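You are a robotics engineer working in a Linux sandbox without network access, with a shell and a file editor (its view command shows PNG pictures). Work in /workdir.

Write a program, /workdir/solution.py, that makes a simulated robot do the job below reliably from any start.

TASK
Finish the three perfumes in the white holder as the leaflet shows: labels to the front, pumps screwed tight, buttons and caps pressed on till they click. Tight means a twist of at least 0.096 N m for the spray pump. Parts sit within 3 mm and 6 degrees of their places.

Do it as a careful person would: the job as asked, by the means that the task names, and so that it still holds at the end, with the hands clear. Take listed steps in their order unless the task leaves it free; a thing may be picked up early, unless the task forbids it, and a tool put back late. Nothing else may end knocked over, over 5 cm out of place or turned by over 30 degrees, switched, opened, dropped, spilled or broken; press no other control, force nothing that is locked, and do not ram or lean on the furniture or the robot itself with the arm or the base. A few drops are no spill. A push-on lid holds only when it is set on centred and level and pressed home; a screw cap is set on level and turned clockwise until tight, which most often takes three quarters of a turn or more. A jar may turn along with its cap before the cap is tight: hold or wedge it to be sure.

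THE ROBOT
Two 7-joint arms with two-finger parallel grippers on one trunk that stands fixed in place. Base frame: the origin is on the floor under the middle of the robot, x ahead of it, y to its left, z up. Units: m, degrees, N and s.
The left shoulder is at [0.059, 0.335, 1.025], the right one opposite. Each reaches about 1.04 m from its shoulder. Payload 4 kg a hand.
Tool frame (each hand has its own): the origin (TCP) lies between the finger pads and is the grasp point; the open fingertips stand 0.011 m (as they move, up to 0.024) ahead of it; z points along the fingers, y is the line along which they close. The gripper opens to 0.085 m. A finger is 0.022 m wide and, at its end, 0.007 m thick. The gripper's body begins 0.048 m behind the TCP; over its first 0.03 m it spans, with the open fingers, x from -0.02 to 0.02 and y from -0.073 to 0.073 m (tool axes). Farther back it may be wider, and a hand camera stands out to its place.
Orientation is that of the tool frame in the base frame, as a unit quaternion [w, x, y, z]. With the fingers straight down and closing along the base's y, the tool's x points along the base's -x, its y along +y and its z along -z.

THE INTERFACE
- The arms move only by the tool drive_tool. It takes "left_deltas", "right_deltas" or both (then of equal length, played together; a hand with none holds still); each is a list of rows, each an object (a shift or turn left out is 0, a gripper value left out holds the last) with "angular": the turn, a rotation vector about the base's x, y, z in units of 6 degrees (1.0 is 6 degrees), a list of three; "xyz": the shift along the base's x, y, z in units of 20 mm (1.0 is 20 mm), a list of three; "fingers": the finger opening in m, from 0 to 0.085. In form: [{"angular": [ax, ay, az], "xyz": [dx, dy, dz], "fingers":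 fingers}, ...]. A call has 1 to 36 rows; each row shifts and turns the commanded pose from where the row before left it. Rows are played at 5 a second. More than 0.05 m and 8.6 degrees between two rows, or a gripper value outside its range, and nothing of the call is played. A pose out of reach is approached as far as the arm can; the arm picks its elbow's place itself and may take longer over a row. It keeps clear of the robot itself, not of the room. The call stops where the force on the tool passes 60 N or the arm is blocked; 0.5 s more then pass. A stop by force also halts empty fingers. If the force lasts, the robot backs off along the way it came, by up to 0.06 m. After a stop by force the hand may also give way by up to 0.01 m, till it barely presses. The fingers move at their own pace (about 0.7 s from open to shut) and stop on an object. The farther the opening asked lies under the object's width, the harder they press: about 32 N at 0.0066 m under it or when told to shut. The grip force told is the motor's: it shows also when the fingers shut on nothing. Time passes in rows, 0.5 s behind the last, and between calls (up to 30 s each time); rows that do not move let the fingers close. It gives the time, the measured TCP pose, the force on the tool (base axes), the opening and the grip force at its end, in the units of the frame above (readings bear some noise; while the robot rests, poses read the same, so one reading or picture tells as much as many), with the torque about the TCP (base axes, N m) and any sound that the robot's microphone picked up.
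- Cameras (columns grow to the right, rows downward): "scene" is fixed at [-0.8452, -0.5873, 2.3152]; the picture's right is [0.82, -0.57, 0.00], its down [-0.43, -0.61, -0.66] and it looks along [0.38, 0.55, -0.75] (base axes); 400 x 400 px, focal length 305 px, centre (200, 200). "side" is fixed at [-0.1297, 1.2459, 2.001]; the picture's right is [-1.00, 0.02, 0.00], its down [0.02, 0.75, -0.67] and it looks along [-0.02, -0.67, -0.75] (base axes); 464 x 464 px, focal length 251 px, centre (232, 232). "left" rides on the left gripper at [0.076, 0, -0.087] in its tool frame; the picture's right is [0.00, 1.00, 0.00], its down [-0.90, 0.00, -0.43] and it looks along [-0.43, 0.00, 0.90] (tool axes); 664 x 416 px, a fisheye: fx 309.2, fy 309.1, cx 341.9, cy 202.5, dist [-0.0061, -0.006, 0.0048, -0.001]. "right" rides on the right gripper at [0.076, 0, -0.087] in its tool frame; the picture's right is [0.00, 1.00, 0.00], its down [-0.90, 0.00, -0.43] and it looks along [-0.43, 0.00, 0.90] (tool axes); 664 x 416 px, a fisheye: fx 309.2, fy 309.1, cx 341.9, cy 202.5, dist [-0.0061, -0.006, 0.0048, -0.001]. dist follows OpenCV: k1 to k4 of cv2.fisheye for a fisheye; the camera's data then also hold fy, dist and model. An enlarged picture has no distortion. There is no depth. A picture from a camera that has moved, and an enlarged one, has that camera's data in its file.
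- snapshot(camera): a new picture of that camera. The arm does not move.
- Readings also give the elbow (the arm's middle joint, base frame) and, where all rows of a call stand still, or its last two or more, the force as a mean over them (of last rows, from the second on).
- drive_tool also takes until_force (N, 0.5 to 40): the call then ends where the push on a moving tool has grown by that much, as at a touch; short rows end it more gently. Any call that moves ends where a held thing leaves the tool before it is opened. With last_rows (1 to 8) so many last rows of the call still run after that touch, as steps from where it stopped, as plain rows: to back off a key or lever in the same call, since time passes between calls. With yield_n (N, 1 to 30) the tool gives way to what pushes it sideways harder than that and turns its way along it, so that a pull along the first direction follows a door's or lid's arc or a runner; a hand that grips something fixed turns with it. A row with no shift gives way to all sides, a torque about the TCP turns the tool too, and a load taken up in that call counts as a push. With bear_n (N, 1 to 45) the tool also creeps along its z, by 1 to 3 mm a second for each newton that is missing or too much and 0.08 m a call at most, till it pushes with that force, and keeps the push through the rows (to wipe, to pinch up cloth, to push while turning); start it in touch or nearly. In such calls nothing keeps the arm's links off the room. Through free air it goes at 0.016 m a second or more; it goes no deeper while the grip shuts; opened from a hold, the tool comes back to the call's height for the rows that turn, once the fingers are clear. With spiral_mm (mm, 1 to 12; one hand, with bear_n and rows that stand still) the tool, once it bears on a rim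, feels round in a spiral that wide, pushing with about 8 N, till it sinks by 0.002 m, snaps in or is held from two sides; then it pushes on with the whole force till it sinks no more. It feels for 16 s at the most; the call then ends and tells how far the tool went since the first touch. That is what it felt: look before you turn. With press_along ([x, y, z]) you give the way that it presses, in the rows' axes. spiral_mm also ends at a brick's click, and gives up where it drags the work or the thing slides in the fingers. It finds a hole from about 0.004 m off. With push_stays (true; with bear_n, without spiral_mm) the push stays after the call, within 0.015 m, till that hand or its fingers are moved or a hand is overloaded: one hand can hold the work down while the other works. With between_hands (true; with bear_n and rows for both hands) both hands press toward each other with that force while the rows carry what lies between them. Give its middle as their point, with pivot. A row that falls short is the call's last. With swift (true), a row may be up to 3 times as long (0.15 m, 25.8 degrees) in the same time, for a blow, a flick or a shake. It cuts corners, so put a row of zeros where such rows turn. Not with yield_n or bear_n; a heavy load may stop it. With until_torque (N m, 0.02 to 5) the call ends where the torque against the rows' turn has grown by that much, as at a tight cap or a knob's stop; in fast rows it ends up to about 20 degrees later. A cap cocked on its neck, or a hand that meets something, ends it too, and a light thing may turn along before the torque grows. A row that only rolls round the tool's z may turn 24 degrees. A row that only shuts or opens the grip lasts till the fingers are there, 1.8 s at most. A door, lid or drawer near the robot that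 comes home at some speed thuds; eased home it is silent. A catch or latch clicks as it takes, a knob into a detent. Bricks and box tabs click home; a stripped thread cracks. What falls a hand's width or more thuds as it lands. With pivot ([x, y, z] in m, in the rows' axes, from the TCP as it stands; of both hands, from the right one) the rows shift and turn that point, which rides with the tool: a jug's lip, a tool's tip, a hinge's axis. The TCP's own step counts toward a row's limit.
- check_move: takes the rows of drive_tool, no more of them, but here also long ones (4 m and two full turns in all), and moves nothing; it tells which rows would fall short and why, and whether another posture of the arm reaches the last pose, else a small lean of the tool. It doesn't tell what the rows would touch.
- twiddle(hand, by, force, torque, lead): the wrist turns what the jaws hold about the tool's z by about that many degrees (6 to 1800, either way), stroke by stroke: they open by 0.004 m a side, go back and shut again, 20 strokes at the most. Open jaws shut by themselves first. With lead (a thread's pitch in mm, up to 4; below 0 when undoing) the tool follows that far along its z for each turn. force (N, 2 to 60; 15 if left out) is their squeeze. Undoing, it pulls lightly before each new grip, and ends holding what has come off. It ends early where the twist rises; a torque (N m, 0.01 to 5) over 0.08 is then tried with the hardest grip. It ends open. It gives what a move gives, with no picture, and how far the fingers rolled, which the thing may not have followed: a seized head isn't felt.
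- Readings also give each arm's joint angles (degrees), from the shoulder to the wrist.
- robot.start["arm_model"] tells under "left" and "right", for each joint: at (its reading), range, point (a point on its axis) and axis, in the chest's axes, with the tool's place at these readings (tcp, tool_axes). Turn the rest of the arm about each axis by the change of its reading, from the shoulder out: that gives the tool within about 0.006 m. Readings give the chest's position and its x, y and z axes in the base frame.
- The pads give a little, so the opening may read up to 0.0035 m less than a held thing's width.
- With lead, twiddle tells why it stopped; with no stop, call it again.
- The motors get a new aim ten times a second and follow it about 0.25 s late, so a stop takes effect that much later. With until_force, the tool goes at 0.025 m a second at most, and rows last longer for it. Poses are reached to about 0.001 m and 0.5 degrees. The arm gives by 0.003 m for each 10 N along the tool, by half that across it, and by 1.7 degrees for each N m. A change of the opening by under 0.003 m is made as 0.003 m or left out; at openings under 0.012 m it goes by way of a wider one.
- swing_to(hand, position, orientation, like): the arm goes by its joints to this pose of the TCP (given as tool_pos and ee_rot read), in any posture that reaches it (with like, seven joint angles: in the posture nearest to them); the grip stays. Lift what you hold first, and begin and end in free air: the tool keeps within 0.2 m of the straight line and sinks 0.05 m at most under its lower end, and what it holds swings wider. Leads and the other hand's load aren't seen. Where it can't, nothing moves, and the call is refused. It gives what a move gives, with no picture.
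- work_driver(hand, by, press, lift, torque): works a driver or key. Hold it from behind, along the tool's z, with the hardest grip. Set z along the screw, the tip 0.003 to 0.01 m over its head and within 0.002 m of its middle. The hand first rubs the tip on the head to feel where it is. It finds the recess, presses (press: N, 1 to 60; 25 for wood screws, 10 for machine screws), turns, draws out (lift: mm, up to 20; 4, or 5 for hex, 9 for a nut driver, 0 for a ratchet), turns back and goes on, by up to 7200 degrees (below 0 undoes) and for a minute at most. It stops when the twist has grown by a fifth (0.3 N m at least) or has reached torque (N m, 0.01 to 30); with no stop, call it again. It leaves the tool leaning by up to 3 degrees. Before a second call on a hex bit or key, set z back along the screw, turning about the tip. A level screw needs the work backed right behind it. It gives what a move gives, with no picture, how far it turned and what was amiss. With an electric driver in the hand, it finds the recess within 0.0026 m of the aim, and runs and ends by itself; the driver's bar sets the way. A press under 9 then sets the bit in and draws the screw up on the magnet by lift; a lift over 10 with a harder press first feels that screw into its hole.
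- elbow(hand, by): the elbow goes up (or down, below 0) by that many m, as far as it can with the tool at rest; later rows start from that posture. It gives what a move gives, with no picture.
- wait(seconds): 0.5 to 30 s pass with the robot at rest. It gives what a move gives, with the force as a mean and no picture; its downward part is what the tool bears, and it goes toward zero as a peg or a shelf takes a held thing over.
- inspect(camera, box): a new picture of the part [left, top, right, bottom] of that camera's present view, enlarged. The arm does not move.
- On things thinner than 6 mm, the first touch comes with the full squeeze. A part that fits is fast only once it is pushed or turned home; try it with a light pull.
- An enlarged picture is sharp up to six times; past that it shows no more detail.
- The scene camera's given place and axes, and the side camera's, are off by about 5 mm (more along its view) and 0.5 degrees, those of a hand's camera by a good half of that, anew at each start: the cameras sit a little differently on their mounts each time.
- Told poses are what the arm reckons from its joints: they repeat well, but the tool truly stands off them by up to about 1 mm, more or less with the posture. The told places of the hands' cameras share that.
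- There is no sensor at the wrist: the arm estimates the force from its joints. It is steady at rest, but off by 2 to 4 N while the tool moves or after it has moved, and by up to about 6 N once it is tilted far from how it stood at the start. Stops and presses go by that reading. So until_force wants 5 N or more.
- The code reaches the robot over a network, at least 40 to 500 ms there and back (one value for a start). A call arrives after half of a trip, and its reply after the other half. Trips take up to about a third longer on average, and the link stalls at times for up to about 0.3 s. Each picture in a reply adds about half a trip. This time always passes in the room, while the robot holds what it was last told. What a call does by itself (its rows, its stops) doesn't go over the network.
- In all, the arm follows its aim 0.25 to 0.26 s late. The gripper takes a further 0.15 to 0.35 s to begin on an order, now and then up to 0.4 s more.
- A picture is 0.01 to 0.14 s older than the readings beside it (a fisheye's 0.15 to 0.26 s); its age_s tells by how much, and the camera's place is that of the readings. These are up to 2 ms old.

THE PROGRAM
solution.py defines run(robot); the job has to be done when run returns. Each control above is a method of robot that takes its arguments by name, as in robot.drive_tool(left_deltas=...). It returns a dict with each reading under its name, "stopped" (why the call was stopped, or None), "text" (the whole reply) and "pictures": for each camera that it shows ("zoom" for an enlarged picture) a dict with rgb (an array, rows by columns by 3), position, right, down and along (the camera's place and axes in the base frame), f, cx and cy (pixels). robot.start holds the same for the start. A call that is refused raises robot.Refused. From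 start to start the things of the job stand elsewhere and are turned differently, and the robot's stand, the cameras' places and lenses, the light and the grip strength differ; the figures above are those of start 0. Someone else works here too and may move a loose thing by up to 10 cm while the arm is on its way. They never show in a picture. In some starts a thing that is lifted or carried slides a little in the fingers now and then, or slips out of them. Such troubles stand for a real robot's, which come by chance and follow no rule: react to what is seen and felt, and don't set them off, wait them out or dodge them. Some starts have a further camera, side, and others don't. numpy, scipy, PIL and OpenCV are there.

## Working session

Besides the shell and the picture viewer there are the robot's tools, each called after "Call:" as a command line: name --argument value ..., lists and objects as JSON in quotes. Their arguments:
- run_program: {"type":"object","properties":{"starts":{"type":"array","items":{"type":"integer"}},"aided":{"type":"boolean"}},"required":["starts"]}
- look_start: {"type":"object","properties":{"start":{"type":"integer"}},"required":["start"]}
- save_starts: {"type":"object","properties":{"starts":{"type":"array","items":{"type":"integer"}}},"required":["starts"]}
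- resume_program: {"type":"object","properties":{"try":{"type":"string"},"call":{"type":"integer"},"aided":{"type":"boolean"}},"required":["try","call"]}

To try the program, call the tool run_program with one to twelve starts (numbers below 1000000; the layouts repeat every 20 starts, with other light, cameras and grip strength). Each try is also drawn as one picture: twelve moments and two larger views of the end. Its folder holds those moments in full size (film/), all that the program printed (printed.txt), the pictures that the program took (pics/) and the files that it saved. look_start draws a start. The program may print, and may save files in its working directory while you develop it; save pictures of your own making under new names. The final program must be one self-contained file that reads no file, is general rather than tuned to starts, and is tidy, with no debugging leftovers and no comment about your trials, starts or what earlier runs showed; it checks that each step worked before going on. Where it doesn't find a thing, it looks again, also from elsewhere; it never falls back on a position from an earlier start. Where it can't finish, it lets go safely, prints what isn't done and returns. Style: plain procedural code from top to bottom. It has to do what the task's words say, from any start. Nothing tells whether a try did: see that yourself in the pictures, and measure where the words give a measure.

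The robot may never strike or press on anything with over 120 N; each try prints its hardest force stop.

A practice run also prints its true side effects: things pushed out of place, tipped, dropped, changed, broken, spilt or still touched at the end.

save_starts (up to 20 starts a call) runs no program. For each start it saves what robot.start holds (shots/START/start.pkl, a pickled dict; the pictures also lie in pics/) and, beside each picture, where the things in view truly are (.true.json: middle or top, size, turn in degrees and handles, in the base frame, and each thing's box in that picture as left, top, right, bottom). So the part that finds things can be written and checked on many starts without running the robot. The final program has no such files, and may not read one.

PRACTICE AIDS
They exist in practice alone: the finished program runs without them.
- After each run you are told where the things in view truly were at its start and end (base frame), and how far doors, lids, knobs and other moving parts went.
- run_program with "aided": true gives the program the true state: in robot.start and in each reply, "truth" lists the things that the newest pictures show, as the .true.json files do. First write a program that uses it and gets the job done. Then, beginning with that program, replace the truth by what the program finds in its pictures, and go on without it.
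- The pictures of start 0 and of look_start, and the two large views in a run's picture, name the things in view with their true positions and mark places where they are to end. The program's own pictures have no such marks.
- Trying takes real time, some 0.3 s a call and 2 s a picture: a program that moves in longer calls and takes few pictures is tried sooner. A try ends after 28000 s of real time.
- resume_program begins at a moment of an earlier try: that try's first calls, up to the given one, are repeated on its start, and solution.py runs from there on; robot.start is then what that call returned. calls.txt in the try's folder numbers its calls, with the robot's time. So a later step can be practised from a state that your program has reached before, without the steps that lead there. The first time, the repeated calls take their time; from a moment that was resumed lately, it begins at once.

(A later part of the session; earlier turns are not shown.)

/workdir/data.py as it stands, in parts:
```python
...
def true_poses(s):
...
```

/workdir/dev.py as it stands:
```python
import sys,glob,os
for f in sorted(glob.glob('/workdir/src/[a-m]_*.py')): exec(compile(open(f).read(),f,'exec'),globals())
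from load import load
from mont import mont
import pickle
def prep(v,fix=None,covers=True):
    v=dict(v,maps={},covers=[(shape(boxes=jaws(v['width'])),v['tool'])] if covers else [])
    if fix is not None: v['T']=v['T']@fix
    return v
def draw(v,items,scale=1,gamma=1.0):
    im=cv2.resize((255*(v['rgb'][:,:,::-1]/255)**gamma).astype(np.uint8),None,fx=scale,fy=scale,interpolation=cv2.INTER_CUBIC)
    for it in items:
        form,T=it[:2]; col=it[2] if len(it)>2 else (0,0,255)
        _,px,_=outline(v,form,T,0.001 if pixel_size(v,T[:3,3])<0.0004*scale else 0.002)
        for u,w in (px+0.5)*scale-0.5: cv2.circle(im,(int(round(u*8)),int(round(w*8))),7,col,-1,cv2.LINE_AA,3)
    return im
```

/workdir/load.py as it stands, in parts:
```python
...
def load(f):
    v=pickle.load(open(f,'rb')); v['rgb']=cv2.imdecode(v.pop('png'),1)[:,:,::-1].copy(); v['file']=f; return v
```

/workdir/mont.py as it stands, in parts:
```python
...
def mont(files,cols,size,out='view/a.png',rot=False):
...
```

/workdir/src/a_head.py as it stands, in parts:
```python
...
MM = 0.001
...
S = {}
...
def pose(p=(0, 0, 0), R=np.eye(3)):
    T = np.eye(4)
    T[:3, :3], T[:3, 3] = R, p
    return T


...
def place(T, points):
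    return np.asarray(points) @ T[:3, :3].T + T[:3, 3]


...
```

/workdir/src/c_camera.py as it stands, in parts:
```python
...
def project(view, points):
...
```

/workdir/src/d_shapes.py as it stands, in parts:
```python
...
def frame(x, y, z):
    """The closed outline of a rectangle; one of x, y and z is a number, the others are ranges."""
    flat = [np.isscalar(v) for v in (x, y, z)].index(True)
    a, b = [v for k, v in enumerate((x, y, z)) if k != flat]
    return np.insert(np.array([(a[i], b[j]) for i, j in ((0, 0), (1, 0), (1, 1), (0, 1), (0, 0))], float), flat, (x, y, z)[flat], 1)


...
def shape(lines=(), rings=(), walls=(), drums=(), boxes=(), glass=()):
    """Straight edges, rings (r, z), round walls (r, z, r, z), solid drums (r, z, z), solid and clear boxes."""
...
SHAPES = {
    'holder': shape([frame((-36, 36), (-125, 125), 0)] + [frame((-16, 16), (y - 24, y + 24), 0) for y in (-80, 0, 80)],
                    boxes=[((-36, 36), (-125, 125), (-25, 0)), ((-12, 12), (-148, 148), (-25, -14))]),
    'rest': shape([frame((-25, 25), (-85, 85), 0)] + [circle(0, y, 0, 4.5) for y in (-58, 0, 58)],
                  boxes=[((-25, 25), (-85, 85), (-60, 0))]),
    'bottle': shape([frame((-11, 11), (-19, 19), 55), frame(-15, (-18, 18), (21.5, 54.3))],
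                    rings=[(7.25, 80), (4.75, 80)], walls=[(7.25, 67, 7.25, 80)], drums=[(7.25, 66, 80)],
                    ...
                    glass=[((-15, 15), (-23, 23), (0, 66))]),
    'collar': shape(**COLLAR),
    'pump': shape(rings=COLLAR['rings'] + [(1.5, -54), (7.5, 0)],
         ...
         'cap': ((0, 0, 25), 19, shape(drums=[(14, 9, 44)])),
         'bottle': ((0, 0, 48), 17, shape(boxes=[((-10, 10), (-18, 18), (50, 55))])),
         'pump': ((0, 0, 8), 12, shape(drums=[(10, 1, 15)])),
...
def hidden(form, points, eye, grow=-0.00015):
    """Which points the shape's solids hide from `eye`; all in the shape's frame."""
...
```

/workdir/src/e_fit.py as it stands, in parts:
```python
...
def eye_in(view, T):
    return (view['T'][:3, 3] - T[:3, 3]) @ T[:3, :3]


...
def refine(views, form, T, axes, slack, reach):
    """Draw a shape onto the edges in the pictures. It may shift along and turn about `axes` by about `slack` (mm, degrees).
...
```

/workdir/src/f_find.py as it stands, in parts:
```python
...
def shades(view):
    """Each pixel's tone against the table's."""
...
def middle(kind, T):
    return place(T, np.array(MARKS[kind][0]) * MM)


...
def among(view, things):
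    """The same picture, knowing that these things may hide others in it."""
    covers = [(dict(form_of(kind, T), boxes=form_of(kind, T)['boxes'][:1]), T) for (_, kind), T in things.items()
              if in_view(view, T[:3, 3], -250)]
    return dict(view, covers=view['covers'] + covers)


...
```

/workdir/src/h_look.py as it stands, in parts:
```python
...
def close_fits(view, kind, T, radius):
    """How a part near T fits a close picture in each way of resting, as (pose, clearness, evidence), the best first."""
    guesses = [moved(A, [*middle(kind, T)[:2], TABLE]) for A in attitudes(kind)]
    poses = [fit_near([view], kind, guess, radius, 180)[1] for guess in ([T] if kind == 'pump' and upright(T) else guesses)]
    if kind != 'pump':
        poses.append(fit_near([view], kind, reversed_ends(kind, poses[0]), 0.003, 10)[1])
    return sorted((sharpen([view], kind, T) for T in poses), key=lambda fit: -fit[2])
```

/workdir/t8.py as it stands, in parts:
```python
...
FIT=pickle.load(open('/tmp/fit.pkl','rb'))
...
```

```bash
cd /workdir; python t10.py bottle,pump
```

```text
11 009 purple err [-1.1 -0.1]  180 clear 0.47 ev [61, 51, 6]  {'pu': 0.89} 0.7s
11 012 pink err [-1.  -0.4]  180 clear 0.45 ev [39, 32, 11]  {'pi': 0.53, 'pu': 0.05} 0.6s
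11 018 green err [-1.3  2.4]    0 clear 0.46 ev [57, 20, 8]  {'gr': 0.8} 0.6s
11 020 green err [0.3 0.4]    1 clear 0.47 ev [60]  {'gr': 0.46, 'pu': 0.18} 0.3s
11 022 purple err [-0.1  0.1]    0 clear 0.62 ev [100]  {'gr': 0.26, 'pu': 0.54} 0.2s
11 023 pink err [-0.5  0.4]    1 clear 0.51 ev [74]  {'pi': 0.23, 'gr': 0.18, 'pu': 0.02} 0.4s
12 009 purple err [ 0.2 -0.4]  179 clear 0.50 ev [73, 47, 27]  {'pu': 0.88} 0.6s
12 010 pink err [ 2.1 -0. ]    1 clear 0.44 ev [49, 44, 18]  {'pi': 0.64} 0.6s
12 013 green err [ 1.7 -1.3]    0 clear 0.51 ev [76, 34, 22]  {'gr': 0.64} 0.5s
12 018 green err [ 0.7 -1.1]    0 clear 0.66 ev [112]  {'gr': 0.82} 0.1s
12 020 purple err [-0.3 -0.9]    0 clear 0.70 ev [124]  {'gr': 0.25, 'pu': 0.54} 0.2s
12 023 pink err [ 0.2 -1.3]    1 clear 0.63 ev [117]  {'pi': 0.21, 'gr': 0.17, 'pu': 0.03} 0.2s
14 009 green err [-0.2  1.5]    0 clear 0.51 ev [74, 33, 3]  {'gr': 0.72} 0.6s
14 010 purple err [-0.7  0.2]    0 clear 0.47 ev [43, 40, 7]  {'pu': 0.87} 0.6s
14 011 pink err [-1.4 -0.3]  179 clear 0.50 ev [72, 35, 5]  {'pi': 0.54} 0.7s
14 019 green err [0.4 0.4]    1 clear 0.51 ev [91]  {'gr': 0.62, 'pu': 0.03} 0.3s
14 021 purple err [0.7 0.2]    0 clear 0.64 ev [104]  {'gr': 0.08, 'pu': 0.55} 0.1s
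14 023 pink err [ 0.2 -0.5]    3 clear 0.57 ev [112]  {'pi': 0.62} 0.3s
15 009 purple err [1.1 2.5]    0 clear 0.44 ev [51, 32, 17]  {'pu': 0.79} 0.4s
15 010 pink err [-0.4  1.7]    1 clear 0.43 ev [48, 33, 10]  {'pi': 0.39} 0.5s
15 018 green err [-0.7 -1.5]  180 clear 0.46 ev [58, 47, 11]  {'gr': 0.88} 0.6s
15 020 green err [0.  0.1]    0 clear 0.57 ev [94]  {'gr': 0.44, 'pu': 0.24} 0.3s
15 022 purple err [0.4 0.6]    0 clear 0.68 ev [118]  {'gr': 0.15, 'pu': 0.56} 0.1s
15 023 pink err [-0.3  0.9]    0 clear 0.71 ev [126]  {'pi': 0.24, 'gr': 0.06} 0.1s
17 009 purple err [-2.3 -0.3]    0 clear 0.44 ev [52, 10, -2]  {'pu': 0.86} 0.6s
17 010 green err [-1.9 -1.1]  180 clear 0.46 ev [59, 34, 19]  {'gr': 0.58} 0.6s
17 011 pink err [-1.  1.]    1 clear 0.45 ev [53, 33, 4]  {'pi': 0.45, 'pu': 0.02} 0.5s
17 018 green err [ 0.1 -0.2]    3 clear 0.56 ev [112]  {'gr': 0.63, 'pu': 0.1} 0.2s
17 022 purple err [0.2 0.3]    0 clear 0.61 ev [95]  {'gr': 0.07, 'pu': 0.57} 0.1s
17 023 pink err [1.  0.3]    0 clear 0.62 ev [100]  {'pi': 0.46, 'gr': 0.06} 0.1s
18 009 purple err [-1.3 -1. ]    0 clear 0.50 ev [72, 30, 1]  {'pu': 0.87} 0.5s
18 010 green err [-1.4  0.8]    0 clear 0.50 ev [49, 38, 7]  {'gr': 0.81} 0.5s
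18 014 pink err [-1.4 -1. ]  180 clear 0.47 ev [60, 26, 21]  {'pi': 0.65, 'pu': 0.03} 0.5s
18 020 green err [0.4 0.1]    1 clear 0.52 ev [93]  {'gr': 0.67, 'pu': 0.12} 0.3s
18 022 purple err [0.4 0.2]    0 clear 0.64 ev [104]  {'gr': 0.08, 'pu': 0.54} 0.1s
18 023 pink err [-0.3  0.2]    0 clear 0.68 ev [116]  {'pi': 0.45, 'gr': 0.05} 0.1s
19 009 purple err [1.  0.4]    0 clear 0.45 ev [54, 33, 12]  {'pu': 0.81} 0.6s
19 010 pink err [-0.1  0.1]    0 clear 0.42 ev [44, 22, 4]  {'pi': 0.75} 0.5s
19 011 green err [1.2 0.3]    0 clear 0.53 ev [83, 36, 10]  {'gr': 0.72} 0.6s
19 020 green err [-0.1  0.7]    0 clear 0.52 ev [77]  {'gr': 0.62, 'pu': 0.18} 0.3s
19 021 purple err [-0.3  0.3]    0 clear 0.64 ev [106]  {'gr': 0.29, 'pu': 0.52} 0.1s
19 023 pink err [-0.4  1. ]    0 clear 0.69 ev [121]  {'pi': 0.22, 'gr': 0.06} 0.1s
```

```bash
cd /workdir; cat > t11.py <<'E'
from data import *
import glob,time
ims=[]
def label_tone(view,T):
    form=dict(SHAPES['bottle'],boxes=SHAPES['bottle']['boxes'][:1])
    pts=np.array(list(itertools.product([-15],range(-15,16),range(24,53))))*MM
    pts=pts[~hidden(form,pts,eye_in(view,T),0.001)]
    u,v=project(view,place(T,pts)).T
    return len(pts),np.median(shades(view)[v.astype(int),u.astype(int)],0) if len(pts) else None
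for d in sorted(glob.glob('runs/02[12]_start*')):
    s=int(d.split('start')[1]); tp=true_poses(s)
    for f in sorted(glob.glob(d+'/v*.pkl')):
        v=load(f); key=v['tag']
        if key[1]!='bottle': continue
        kind=key[1]; S.update(v['world']); v=among(prep(v),{k:T for k,T in S['things'].items() if k!=key})
        fits=close_fits(v,kind,S['things'][key],0.008)
        Us=[U for k,Ts in tp if k==kind for U in Ts]; T=fits[0][0]
        U=min(Us,key=lambda U:np.linalg.norm(middle(kind,U)-middle(kind,T)))
        a,b=sorted(fits[:2],key=lambda f:-f[0][:3,0]@U[:3,0])
        print(s,key[0],'front' if eye_in(v,U)[0]<0 else 'back ',[(n,np.round(t.astype(float),2).tolist()) for n,t in (label_tone(v,a[0]),label_tone(v,b[0]))], np.round(1000*(a[0]-U)[:2,3],1))
        im=draw(v,[(SHAPES[kind],a[0])]); h=im.shape[0]; ims.append(im[h//5:h-h//5,h//5:h-h//5])
mont(ims,6,270)
E
python t11.py | sort -k2,3
```

```text
Traceback (most recent call last):
  File "/workdir/t11.py", line 20, in <module>
    print(s,key[0],'front' if eye_in(v,U)[0]<0 else 'back ',[(n,np.round(t.astype(float),2).tolist()) for n,t in (label_tone(v,a[0]),label_tone(v,b[0]))], np.round(1000*(a[0]-U)[:2,3],1))
                                                                         ^^^^^^^^
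AttributeError: 'NoneType' object has no attribute 'astype'
```

View /workdir/view/a.png

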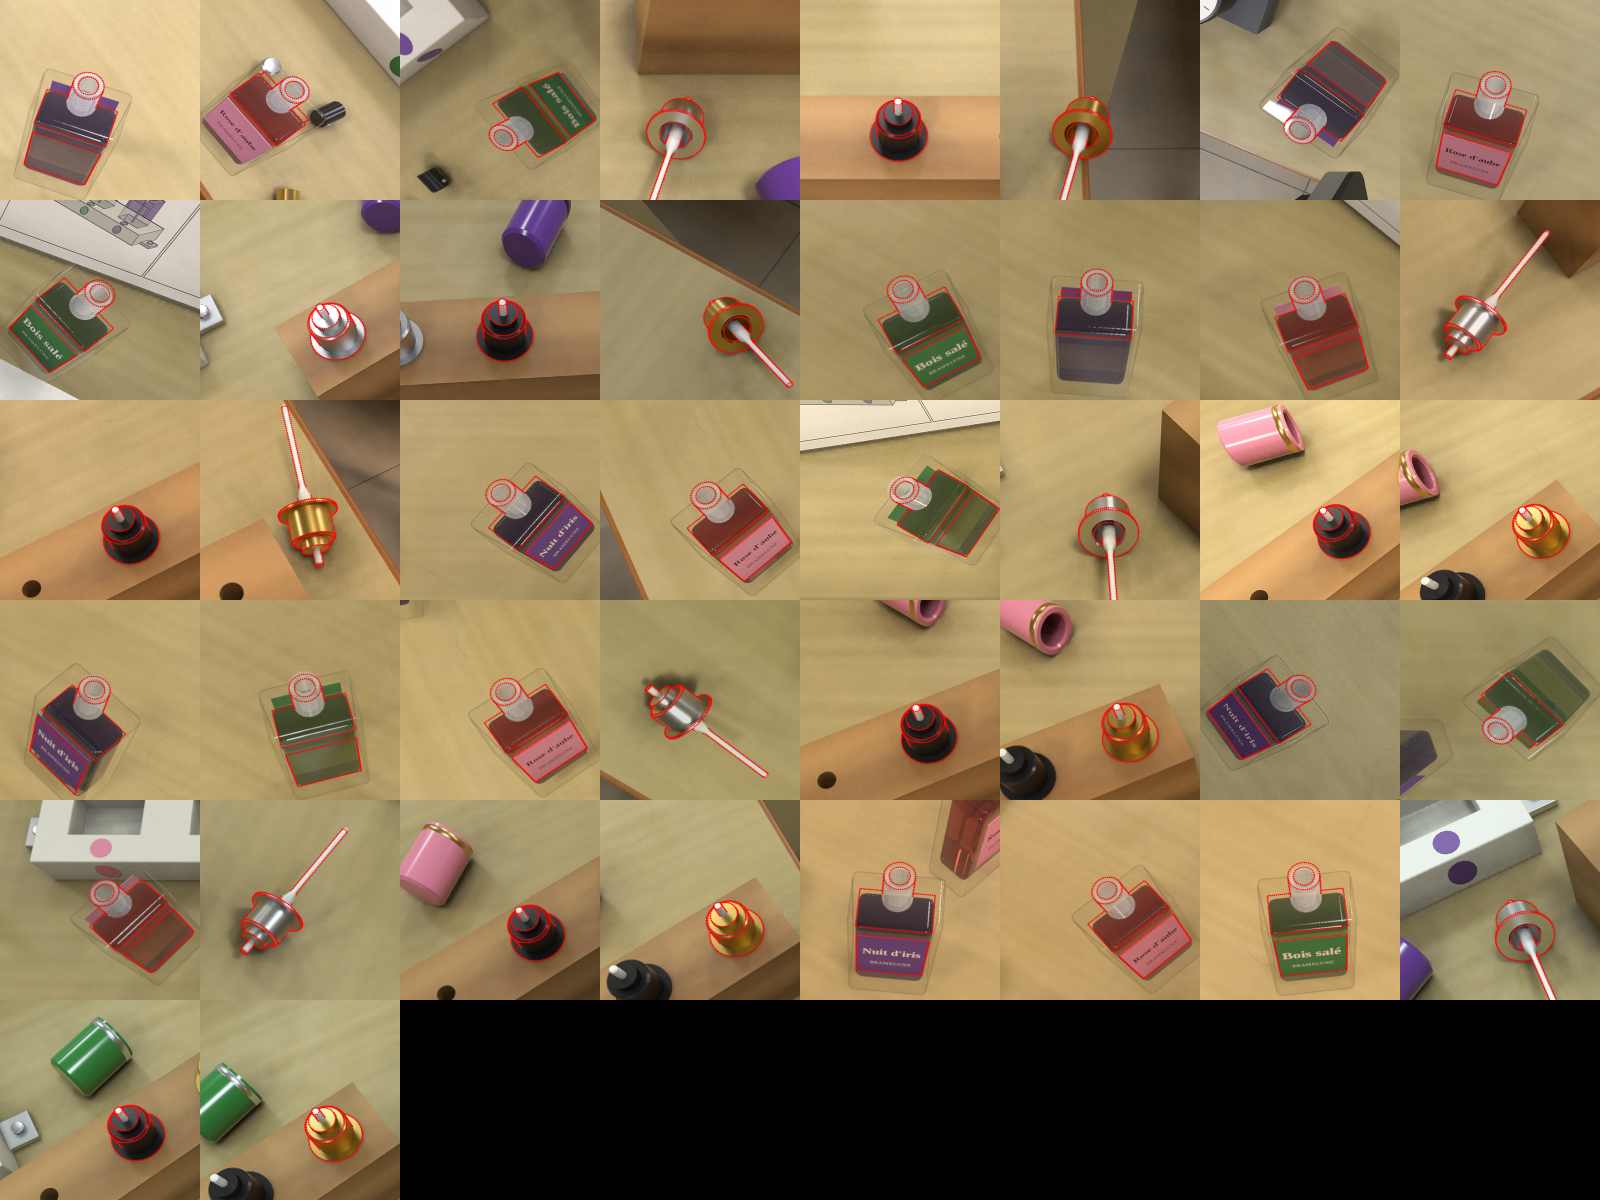

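```bash
cd /workdir; cat > t12.py <<'E'
from data import *
import glob,time
data=[]
for d in sorted(glob.glob('runs/02[12]_start*')):
    s=int(d.split('start')[1]); tp=true_poses(s)
    for f in sorted(glob.glob(d+'/v*.pkl')):
        v=load(f); key=v['tag']
        if key[1]!='bottle': continue
        S.update(v['world']); v=prep(v)
        U=min([U for k,Ts in tp if k=='bottle' for U in Ts],key=lambda U:np.linalg.norm((U-S['things'][key])[:2,3]))
        data.append((v,U))
def model(p):
    a,b,top,bot,lw,l0,l1,r,ri,nz,n0,lx=p
    return shape([frame((-a,a),(-b,b),top), frame((-a,a),(-b,b),bot), frame(-lx,(-lw,lw),(l0,l1))]+[[(x,y,bot),(x,y,top)] for x in(-a,a) for y in (-b,b)],
      rings=[(r,nz),(ri,nz)],walls=[(r,n0,r,nz)],drums=[(r,66,nz)],boxes=[((-a,a),(-b,b),(bot,top)),((-lx,-lx+0.4),(-lw,lw),(l0,l1))],glass=[((-15,15),(-23,23),(0,66))])
def score(p,show=False):
    form=model(p); out=[];ims=[]
    for v,U in data:
        T,c,e=refine([v],form,U,pose(U[:3,3]),(1,1,0.3,0,0,2),0.0012); out.append([c,e*1000,*((T-U)[:2,3]*1000)])
        if show: im=draw(v,[(form,T)]); h=im.shape[0]; ims.append(im[h//4:h-h//5,h//4:h-h//5])
    if show: mont(ims[:10],5,330); print(np.round(np.std(out,0),2))
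    return np.mean(out,0)
p=np.array([11,19,55,8,18,21.5,54.3,7.25,4.75,80,67,15.]); best=score(p); print(best)
for st in (1,0.5):
    for k in (2,0,1,3,4,5,6,7,8,9):
        for sg in (-1,1):
            while True:
                q=p.copy(); q[k]+=sg*st*(0.4 if k in(7,8) else 1); sc=score(q)
                if sc[1]>best[1]: p,best=q,sc
                else: break
    print(p,best,flush=True)
score(p,True)
E
python t12.py
```

```text
[ 4.56075007e-01  7.07278644e+01 -2.86593368e-02  2.73602003e-01]
[10.   19.   55.    8.   18.   22.5  55.3   6.85  4.75 80.   67.   15.  ] [  0.55687872 115.45571182  -0.18492182   0.11729957]
[10.   19.   54.5   8.5  18.   23.   56.3   6.85  4.75 80.   67.   15.  ] [  0.59207294 130.92038056  -0.22382041   0.19631726]
[ 0.08 38.87  0.61  0.67]
```

View /workdir/view/a.png

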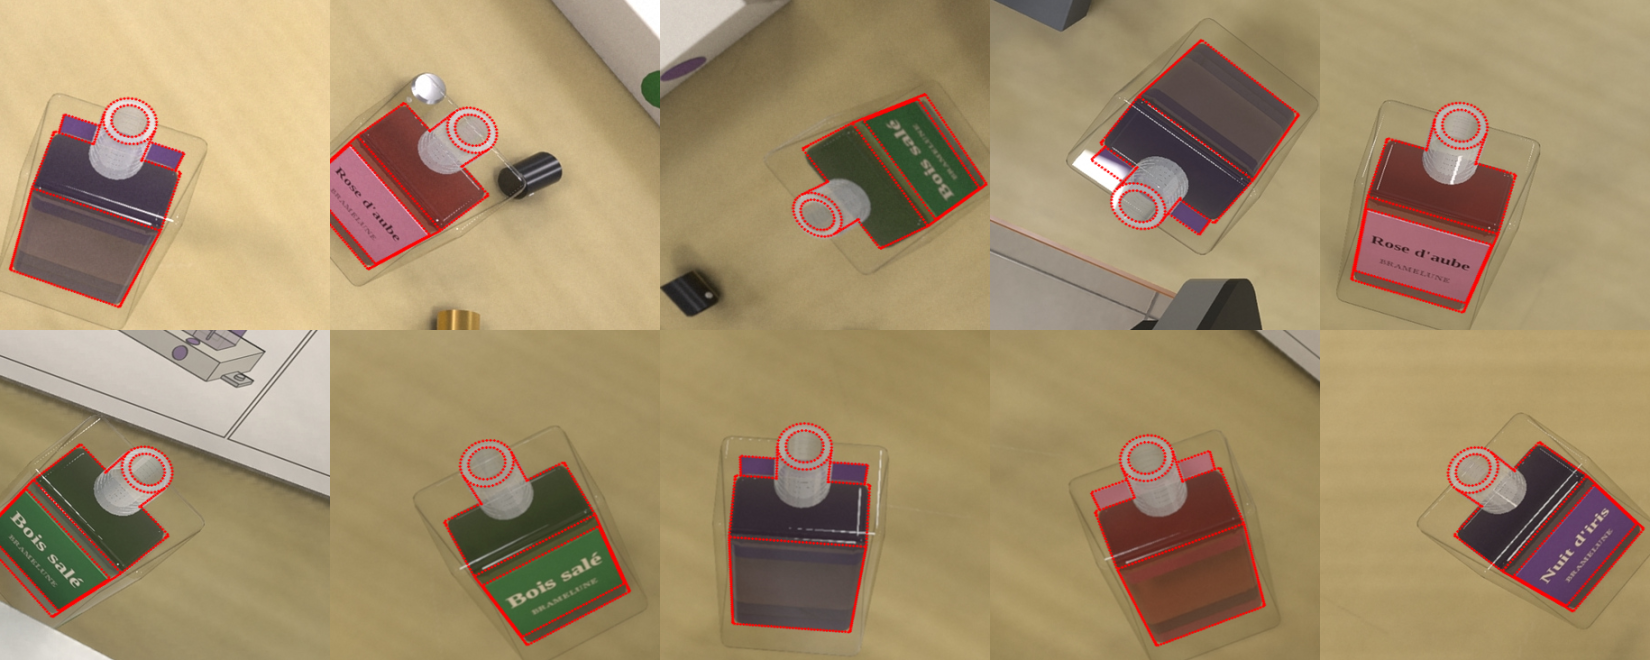

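```bash
cd /workdir; sed -i 's/^p=np.array(.*; best/p=np.array([10,19,54.5,8.5,18,23,56.3,6.85,4.75,80,67,15.]); best/; s/for st in (1,0.5)/for st in (0.5,0.25)/; s/(2,0,1,3,4,5,6,7,8,9)/(2,0,1,3,4,5,6,7,8,9,11)/' t12.py; python t12.py
```

```text
[  0.59207294 130.92038056  -0.22382041   0.19631726]
[10.   19.   55.    8.5  18.   23.5  56.3   6.85  4.75 80.   67.   15.  ] [  0.60333792 135.68061485  -0.28784559   0.19193481]
[ 9.75 19.   55.    8.75 18.25 23.5  56.3   6.95  4.75 80.25 67.   15.  ] [ 6.10448999e-01  1.39844764e+02 -3.33191897e-01  9.33203622e-02]
[ 0.07 36.65  0.57  0.66]
```

```bash
cd /workdir; python - <<'E'
s=open('src/d_shapes.py').read()
a=s.index("    'bottle': shape("); b=s.index("    'collar': shape(")
s=s[:a]+"""    'bottle': shape([frame((-9.8, 9.8), (-19, 19), z) for z in (8.7, 55)] + [frame(-15, (-18.2, 18.2), (23.5, 56.3))]
                    + [[(x, y, 8.7), (x, y, 55)] for x in (-9.8, 9.8) for y in (-19, 19)],
                    rings=[(7, 80), (4.75, 80)], walls=[(7, 67, 7, 80)], drums=[(7, 66, 80)],
                    boxes=[((-9.8, 9.8), (-19, 19), (8.7, 55)), ((-15, -14.6), (-18.2, 18.2), (23.5, 56.3))],
                    glass=[((-15, 15), (-23, 23), (0, 66))]),
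"""+s[b:]
s=s.replace("boxes=[((-10, 10), (-18, 18), (50, 55))]","boxes=[((-9, 9), (-18, 18), (50, 55))]")
open('src/d_shapes.py','w').write(s)
E
python t10.py bottle; cat t8.py | head -40
```

```text
11 009 purple err [-0.5  0.4]    0 clear 0.68 ev [146, 138, -20]  {'pu': 0.88} 0.7s
11 012 pink err [-0.2 -0.4]    0 clear 0.67 ev [178, 99, -32]  {'pi': 0.5, 'pu': 0.05} 0.8s
11 018 green err [-1.4  1.7]    0 clear 0.50 ev [99, 45, -38]  {'gr': 0.85} 0.8s
12 009 purple err [-0.4 -0.3]    0 clear 0.66 ev [138, 138, -24]  {'pu': 0.87} 0.7s
12 010 pink err [ 0.9 -0.3]    0 clear 0.69 ev [187, 98, -43]  {'pi': 0.69} 0.6s
12 013 green err [ 0.6 -1. ]    0 clear 0.60 ev [148, 83, 0]  {'gr': 0.69} 0.7s
14 009 green err [-0.7  0.4]    0 clear 0.66 ev [176, 84, -36]  {'gr': 0.79} 0.6s
14 010 purple err [-0.4  0.3]    0 clear 0.59 ev [113, 94, -23]  {'pu': 0.87} 0.7s
14 011 pink err [-0.7  0.3]  180 clear 0.51 ev [103, 90, -23]  {'pi': 0.51} 0.7s
15 009 purple err [-0.   1.5]    0 clear 0.71 ev [197, 111, -36]  {'pu': 0.86} 0.7s
15 010 pink err [-0.1  0.8]    0 clear 0.64 ev [166, 82, -34]  {'pi': 0.41} 0.7s
15 018 green err [0.4 0.3]    0 clear 0.57 ev [103, 82, -18]  {'gr': 0.86} 0.7s
17 009 purple err [-0.9  0.3]    0 clear 0.51 ev [107, 23, -15]  {'pu': 0.85} 0.6s
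17 010 green err [-0.6  0.4]  180 clear 0.57 ev [131, 127, -28]  {'gr': 0.62} 0.6s
17 011 pink err [-0.9 -0. ]    0 clear 0.69 ev [191, 106, -46]  {'pi': 0.47, 'pu': 0.02} 0.7s
18 009 purple err [-1.9 -1.1]    0 clear 0.62 ev [158, 73, -41]  {'pu': 0.91} 0.6s
18 010 green err [-1.4  0.8]    1 clear 0.58 ev [106, 86, -38]  {'gr': 0.81} 0.6s
18 014 pink err [-1.  -0.3]  180 clear 0.60 ev [144, 124, -31]  {'pi': 0.62, 'pu': 0.04} 0.7s
19 009 purple err [-0.  -0.1]    0 clear 0.64 ev [165, 65, -27]  {'pu': 0.87} 0.7s
19 010 pink err [-0.4 -0.9]    0 clear 0.65 ev [169, 88, -46]  {'pi': 0.8} 0.7s
19 011 green err [ 0.3 -0.2]    0 clear 0.67 ev [180, 90, -29]  {'gr': 0.79} 0.7s
from data import *
import time
FIT=pickle.load(open('/tmp/fit.pkl','rb'))
ims=[]
for s in [int(a) for a in sys.argv[1:]]:
    vs=setup(s); things={}; t=time.time()
    wanted = [(colour, kind) for kind in PAINTS for colour in PAINTS[kind]]
    identify(vs,things,wanted,False); n=len(things); identify(vs,things,wanted,True)
    map_clutter(vs,things); S['things']=things; t1=time.time(); maps=skylines(); t2=time.time()
    bad=[]
    for (c,kind),T in things.items():
        tr=[U for k,U in FIT[s] if k.replace('collar','pump')==kind]
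        if tr:
            d=min(np.linalg.norm(middle(kind,U)-middle(kind,T)) for U in tr)*1000
            if d>5: bad.append((c,kind,round(d)))
    print(s,n,len(things),'%.0fs %.2fs'%(t1-t,t2-t1),bad)
    pickle.dump({k:S[k] for k in('things','clutter','edges','hue')},open(f'/tmp/world{s}.pkl','wb'))
    im=cv2.applyColorMap(np.clip(np.sqrt(maps[0])*15,0,255).astype(np.uint8),cv2.COLORMAP_TURBO)[100:750,250:][::-1,::-1]
    im=np.ascontiguousarray(im)
    for (c,kind),T in things.items():
        i,j=cell(middle(kind,T)); cv2.putText(im,c[:2],(int(im.shape[1]-(j-250))+10,int(750-i)-10),0,0.7,(255,255,255),2)
    cv2.imwrite(f'/tmp/map{s}.png',im)
```

```bash
cd /workdir; grep '^    [lr] ' runs/022_start18/log.txt | cut -c1-150 | sed -n 30,56p; grep -h check runs/02[12]*/log.txt | cut -c1-200 | sort | uniq -c | sort -rn | head -8; python - <<'E'
import pickle,glob
s=pickle.load(open('/workdir/shots/0/start.pkl','rb'))
print(s['arm_model']['left']['range'], s['arm_model']['left']['at'],s['arm_model']['right']['range'])
E
cat src/x_exp5.py src/x_exp7.py
```

```text
    l 93.1 [0.5298, 0.0862, 0.9437] [-29.9, 0.2, -0.2] err [-0.3, -1.5, 1.2] F [-2.4, -1.1, 0.6] M [0.26, -0.48, 0.12] w 0.0853  
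    l 95.2 [0.5293, 0.0862, 0.9513] [-29.9, 0.3, -0.2] err [-0.8, -1.5, 1.3] F [-1.4, -1.8, 0.2] M [0.39, -0.29, 0.08] w 0.0853  
    l 98.4 [0.4884, 0.4319, 0.9511] [-30.2, 40.0, 0.0] err [0.1, -1.4, 1.1] F [-2.7, -2.8, 0.1] M [0.23, -0.4, 0.44] w 0.0853  
    l 99.5 [0.4887, 0.4321, 0.9148] [-30.1, 39.9, -0.1] err [0.4, -1.2, 0.9] F [-3.7, -1.7, 0.0] M [0.16, -0.24, 0.38] w 0.0853  
    l 101.0 [0.4884, 0.4321, 0.915] [-30.1, 39.9, -0.1] err [0.1, -1.2, 1.1] F [-3.5, -1.6, -0.1] M [0.16, -0.25, 0.36] w 0.0853  
    l 103.1 [0.488, 0.4321, 0.9508] [-30.1, 39.8, 0.0] err [-0.3, -1.2, 0.8] F [-2.0, -1.4, -0.3] M [0.22, 0.04, 0.07] w 0.0853  
    l 105.6 [0.6181, 0.1523, 0.9508] [-30.0, 39.9, -0.1] err [1.1, -1.1, 0.8] F [-4.6, -0.5, -0.7] M [-0.08, -0.49, 0.33] w 0.0853  
    l 106.7 [0.6169, 0.1513, 0.9149] [-30.0, 39.9, 0.0] err [-0.1, -2.1, 1.0] F [-2.3, -0.5, -0.3] M [0.03, -0.08, 0.23] w 0.0853  
    l 108.2 [0.617, 0.1515, 0.9148] [-30.0, 40.0, -0.1] err [-0.0, -1.9, 0.9] F [-2.1, -1.3, -0.1] M [0.08, -0.08, 0.27] w 0.0853  
    l 110.3 [0.6175, 0.1519, 0.9512] [-30.0, 40.0, -0.1] err [0.5, -1.5, 1.2] F [-2.3, -2.7, 2.6] M [0.3, 0.11, 0.33] w 0.0853  
    l 113.1 [0.4843, 0.0381, 0.9506] [0.1, 40.2, -0.0] err [0.0, -1.8, 0.6] F [-2.1, -3.4, 2.9] M [0.16, 0.24, 0.34] w 0.0853  
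    l 114.2 [0.485, 0.0386, 0.9142] [0.1, 40.2, 0.1] err [0.7, -1.3, 0.3] F [-3.7, -3.0, 1.8] M [0.1, -0.06, 0.5] w 0.0853  
    l 115.8 [0.4846, 0.0387, 0.9145] [0.0, 40.1, 0.0] err [0.3, -1.2, 0.6] F [-3.5, -3.3, 1.5] M [0.13, -0.06, 0.53] w 0.0853  
    l 117.9 [0.4841, 0.0387, 0.9511] [0.0, 40.0, -0.1] err [-0.2, -1.2, 1.1] F [-1.9, -2.4, -0.2] M [0.06, -0.13, 0.01] w 0.0853  
    l 121.3 [0.3619, 0.1283, 0.9505] [30.1, 40.0, -0.2] err [0.6, -1.5, 0.5] F [-1.8, -1.2, -0.5] M [-0.12, -0.11, -0.07] w 0.0853  
    l 122.8 [0.3622, 0.1282, 0.9144] [30.1, 40.1, -0.1] err [0.9, -1.6, 0.5] F [-1.2, -2.7, 1.5] M [0.3, 0.24, 0.08] w 0.0853  
    l 124.4 [0.362, 0.1285, 0.9147] [30.1, 39.9, -0.2] err [0.7, -1.3, 0.8] F [-0.5, -3.6, 1.4] M [0.4, 0.28, 0.13] w 0.0853  
    l 126.5 [0.362, 0.1288, 0.9502] [30.1, 39.8, -0.2] err [0.7, -1.0, 0.2] F [-2.7, -2.1, 1.7] M [-0.03, 0.02, -0.08] w 0.0853  
    l 130.0 [0.6778, 0.2156, 0.9505] [-30.1, -0.0, -0.4] err [0.5, -1.0, 0.5] F [-1.4, 0.2, -1.3] M [-0.02, -0.05, 0.17] w 0.0853  
    l 131.1 [0.6781, 0.2152, 0.9431] [-30.0, 0.1, -0.2] err [0.8, -1.4, 0.6] F [-0.7, -1.7, 2.8] M [0.31, -0.04, 0.23] w 0.0853  
    l 132.7 [0.6782, 0.2153, 0.9434] [-30.0, 0.1, -0.2] err [0.9, -1.3, 0.9] F [-0.8, -1.5, 2.6] M [0.29, -0.05, 0.24] w 0.0853  
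    l 134.8 [0.6784, 0.2153, 0.9505] [-30.0, 0.1, -0.1] err [1.1, -1.3, 0.5] F [-1.9, -2.1, -1.7] M [0.47, -0.25, 0.1] w 0.0853  
    l 138.3 [0.3587, -0.0295, 0.9508] [0.1, 40.0, -0.3] err [0.2, -0.2, 0.8] F [-2.6, -2.2, 0.6] M [0.04, -0.11, 0.18] w 0.0853  
    l 139.3 [0.359, -0.0301, 0.9143] [0.1, 40.0, -0.2] err [0.5, -0.8, 0.4] F [-2.1, -1.6, 2.2] M [-0.09, 0.12, 0.36] w 0.0853  
    l 140.9 [0.3589, -0.0301, 0.9148] [0.0, 39.9, -0.1] err [0.4, -0.8, 0.9] F [-1.8, -1.3, 1.9] M [-0.08, 0.12, 0.35] w 0.0853  
    l 143.0 [0.3593, -0.0304, 0.9516] [0.0, 39.8, -0.4] err [0.8, -1.1, 1.6] F [-2.1, -1.2, 2.3] M [0.06, 0.14, 0.15] w 0.0853  
    l 145.8 [0.5885, 0.2259, 0.9501] [0.2, -0.2, -0.3] err [0.2, -0.2, 0.1] F [-2.7, -0.6, 0.8] M [-0.17, -0.49, -0.12] w 0.0853  
[[-175.0, 175.0], [-126.0, 126.0], [-175.0, 175.0], [2.0, 145.0], [-175.0, 175.0], [-117.0, 117.0], [-175.0, 175.0]] [-9.71, 20.1, -25.89, 93.13, 9.24, 68.88, 161.84] [[-175.0, 175.0], [-126.0, 126.0], [-175.0, 175.0], [2.0, 145.0], [-175.0, 175.0], [-117.0, 117.0], [-175.0, 175.0]]
def run(robot):
    begin2(robot)
    h = 'right'
    N = np.array([0.6853, -0.0503, 0.844])
    grip(h, 0.035); drive(h, [moved(tool(h), 0.08 * Z)])
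    for k in range(3):
        P = pose(np.r_[truth('spray button', np.array([0.55, 0.08]))['centre'][:2], TABLE])
        T = pose(place(P, [0, 0, 0.003 + tip(0.013)]), hand_turn(40, 0))
        log(travel(h, moved(T, 0.09 * Z), fingers=0.03))
        drive(h, [T]); settle(h, T); grip(h, 0.005); rest(h)
        G = np.linalg.inv(P) @ tool(h)
        drive(h, [at_height(T, 0.92)])
        Q = upright(G, N + 0.003 * Z, -70)
        try: log(travel(h, moved(Q, 0.03 * Z))); break
        except Trouble: log('DROP')
    for off in (0.001, 0.002, 0.003):
        Q1 = moved(Q, off * X)
        drive(h, [Q1]); settle(h, Q1); log('OFF', off); truth('spray button', N)
        drive(h, [moved(Q1, -0.012 * Z)], until_force=5); rest(h)
        truth('spray button', N)
        if off < 0.003: drive(h, [moved(tool(h), 0.012 * Z)]); rest(h)
    say(still(h, bear_n=12, spiral_mm=4, press_along=[0, 0, -1])); rest(h); truth('spray button', N)
    say(still(h, bear_n=12, press_along=[0, 0, -1], n=8)); rest(h); truth('spray button', N)
    drive(h, [moved(S['aim'][h], 0.003 * Z)], yield_n=1); rest(h)
    grip(h, 0.03); drive(h, [moved(S['aim'][h], 0.04 * Z)]); zoom(h, N, 0.05); truth('spray button', N)
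def run(robot):
    begin(robot)
    travel('right', pose((0.6, -0.2, 0.95), hand_turn(90, 0)))
    log(travel('left', pose((0.6, 0.2, 0.95), hand_turn(-90, 100))))
    c = np.array([0.6, -0.2, 1.01])
    for hd, w in ((90, 0.085), (90, 0.045), (90, 0.013), (0, 0.045)):
        travel('right', pose((0.6, -0.2, 0.95), hand_turn(hd, 0))); grip('right', w)
        S['tag'] = 'g %d %.3f' % (hd, w); zoom('left', c, 0.24)
```

```bash
cd /workdir; sed -i "s/^SETS=.*/SETS=[(s,'019') for s in range(10)]+[(s,'008') for s in (10,13,16)]+[(11,'021')]+[(s,'022') for s in (12,14,15,17,18,19)]/" data.py; python data.py >/dev/null; python - <<'E'
s=open('/workdir/t8.py').read()
s=s.replace("FIT=pickle.load(open('/tmp/fit.pkl','rb'))\n","").replace("tr=[U for k,U in FIT[s] if k.replace('collar','pump')==kind]","tr=[U for k,Us in true_poses(s) for U in Us if k.replace('collar','pump')==kind]")
open('/workdir/t8.py','w').write(s)
E
(OMP_NUM_THREADS=1 python t8.py 0 1 2 3 4 5 6 7 8 9 > /tmp/a.txt 2>&1 &  OMP_NUM_THREADS=1 python t8.py 10 11 12 13 14 15 16 17 18 19 > /tmp/b.txt 2>&1; wait); cat /tmp/a.txt /tmp/b.txt
```

```text
0 14 14 8s 0.02s []
1 14 14 9s 0.02s []
2 14 14 12s 0.02s []
3 14 14 9s 0.02s []
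4 14 14 10s 0.02s [('pink', 'cap', 6)]
5 14 14 16s 0.02s []
6 14 14 12s 0.02s []
7 14 14 11s 0.02s []
8 14 14 10s 0.02s []
9 14 14 9s 0.02s []
10 14 14 7s 0.02s []
11 13 14 22s 0.02s []
12 14 14 12s 0.02s []
13 14 14 9s 0.02s [('green', 'button', 421)]
14 14 14 10s 0.02s []
15 14 14 9s 0.02s []
16 14 14 9s 0.02s []
17 13 14 14s 0.02s [('purple', 'cap', 5), ('green', 'bottle', 6)]
18 14 14 10s 0.02s []
19 14 14 10s 0.02s []
```

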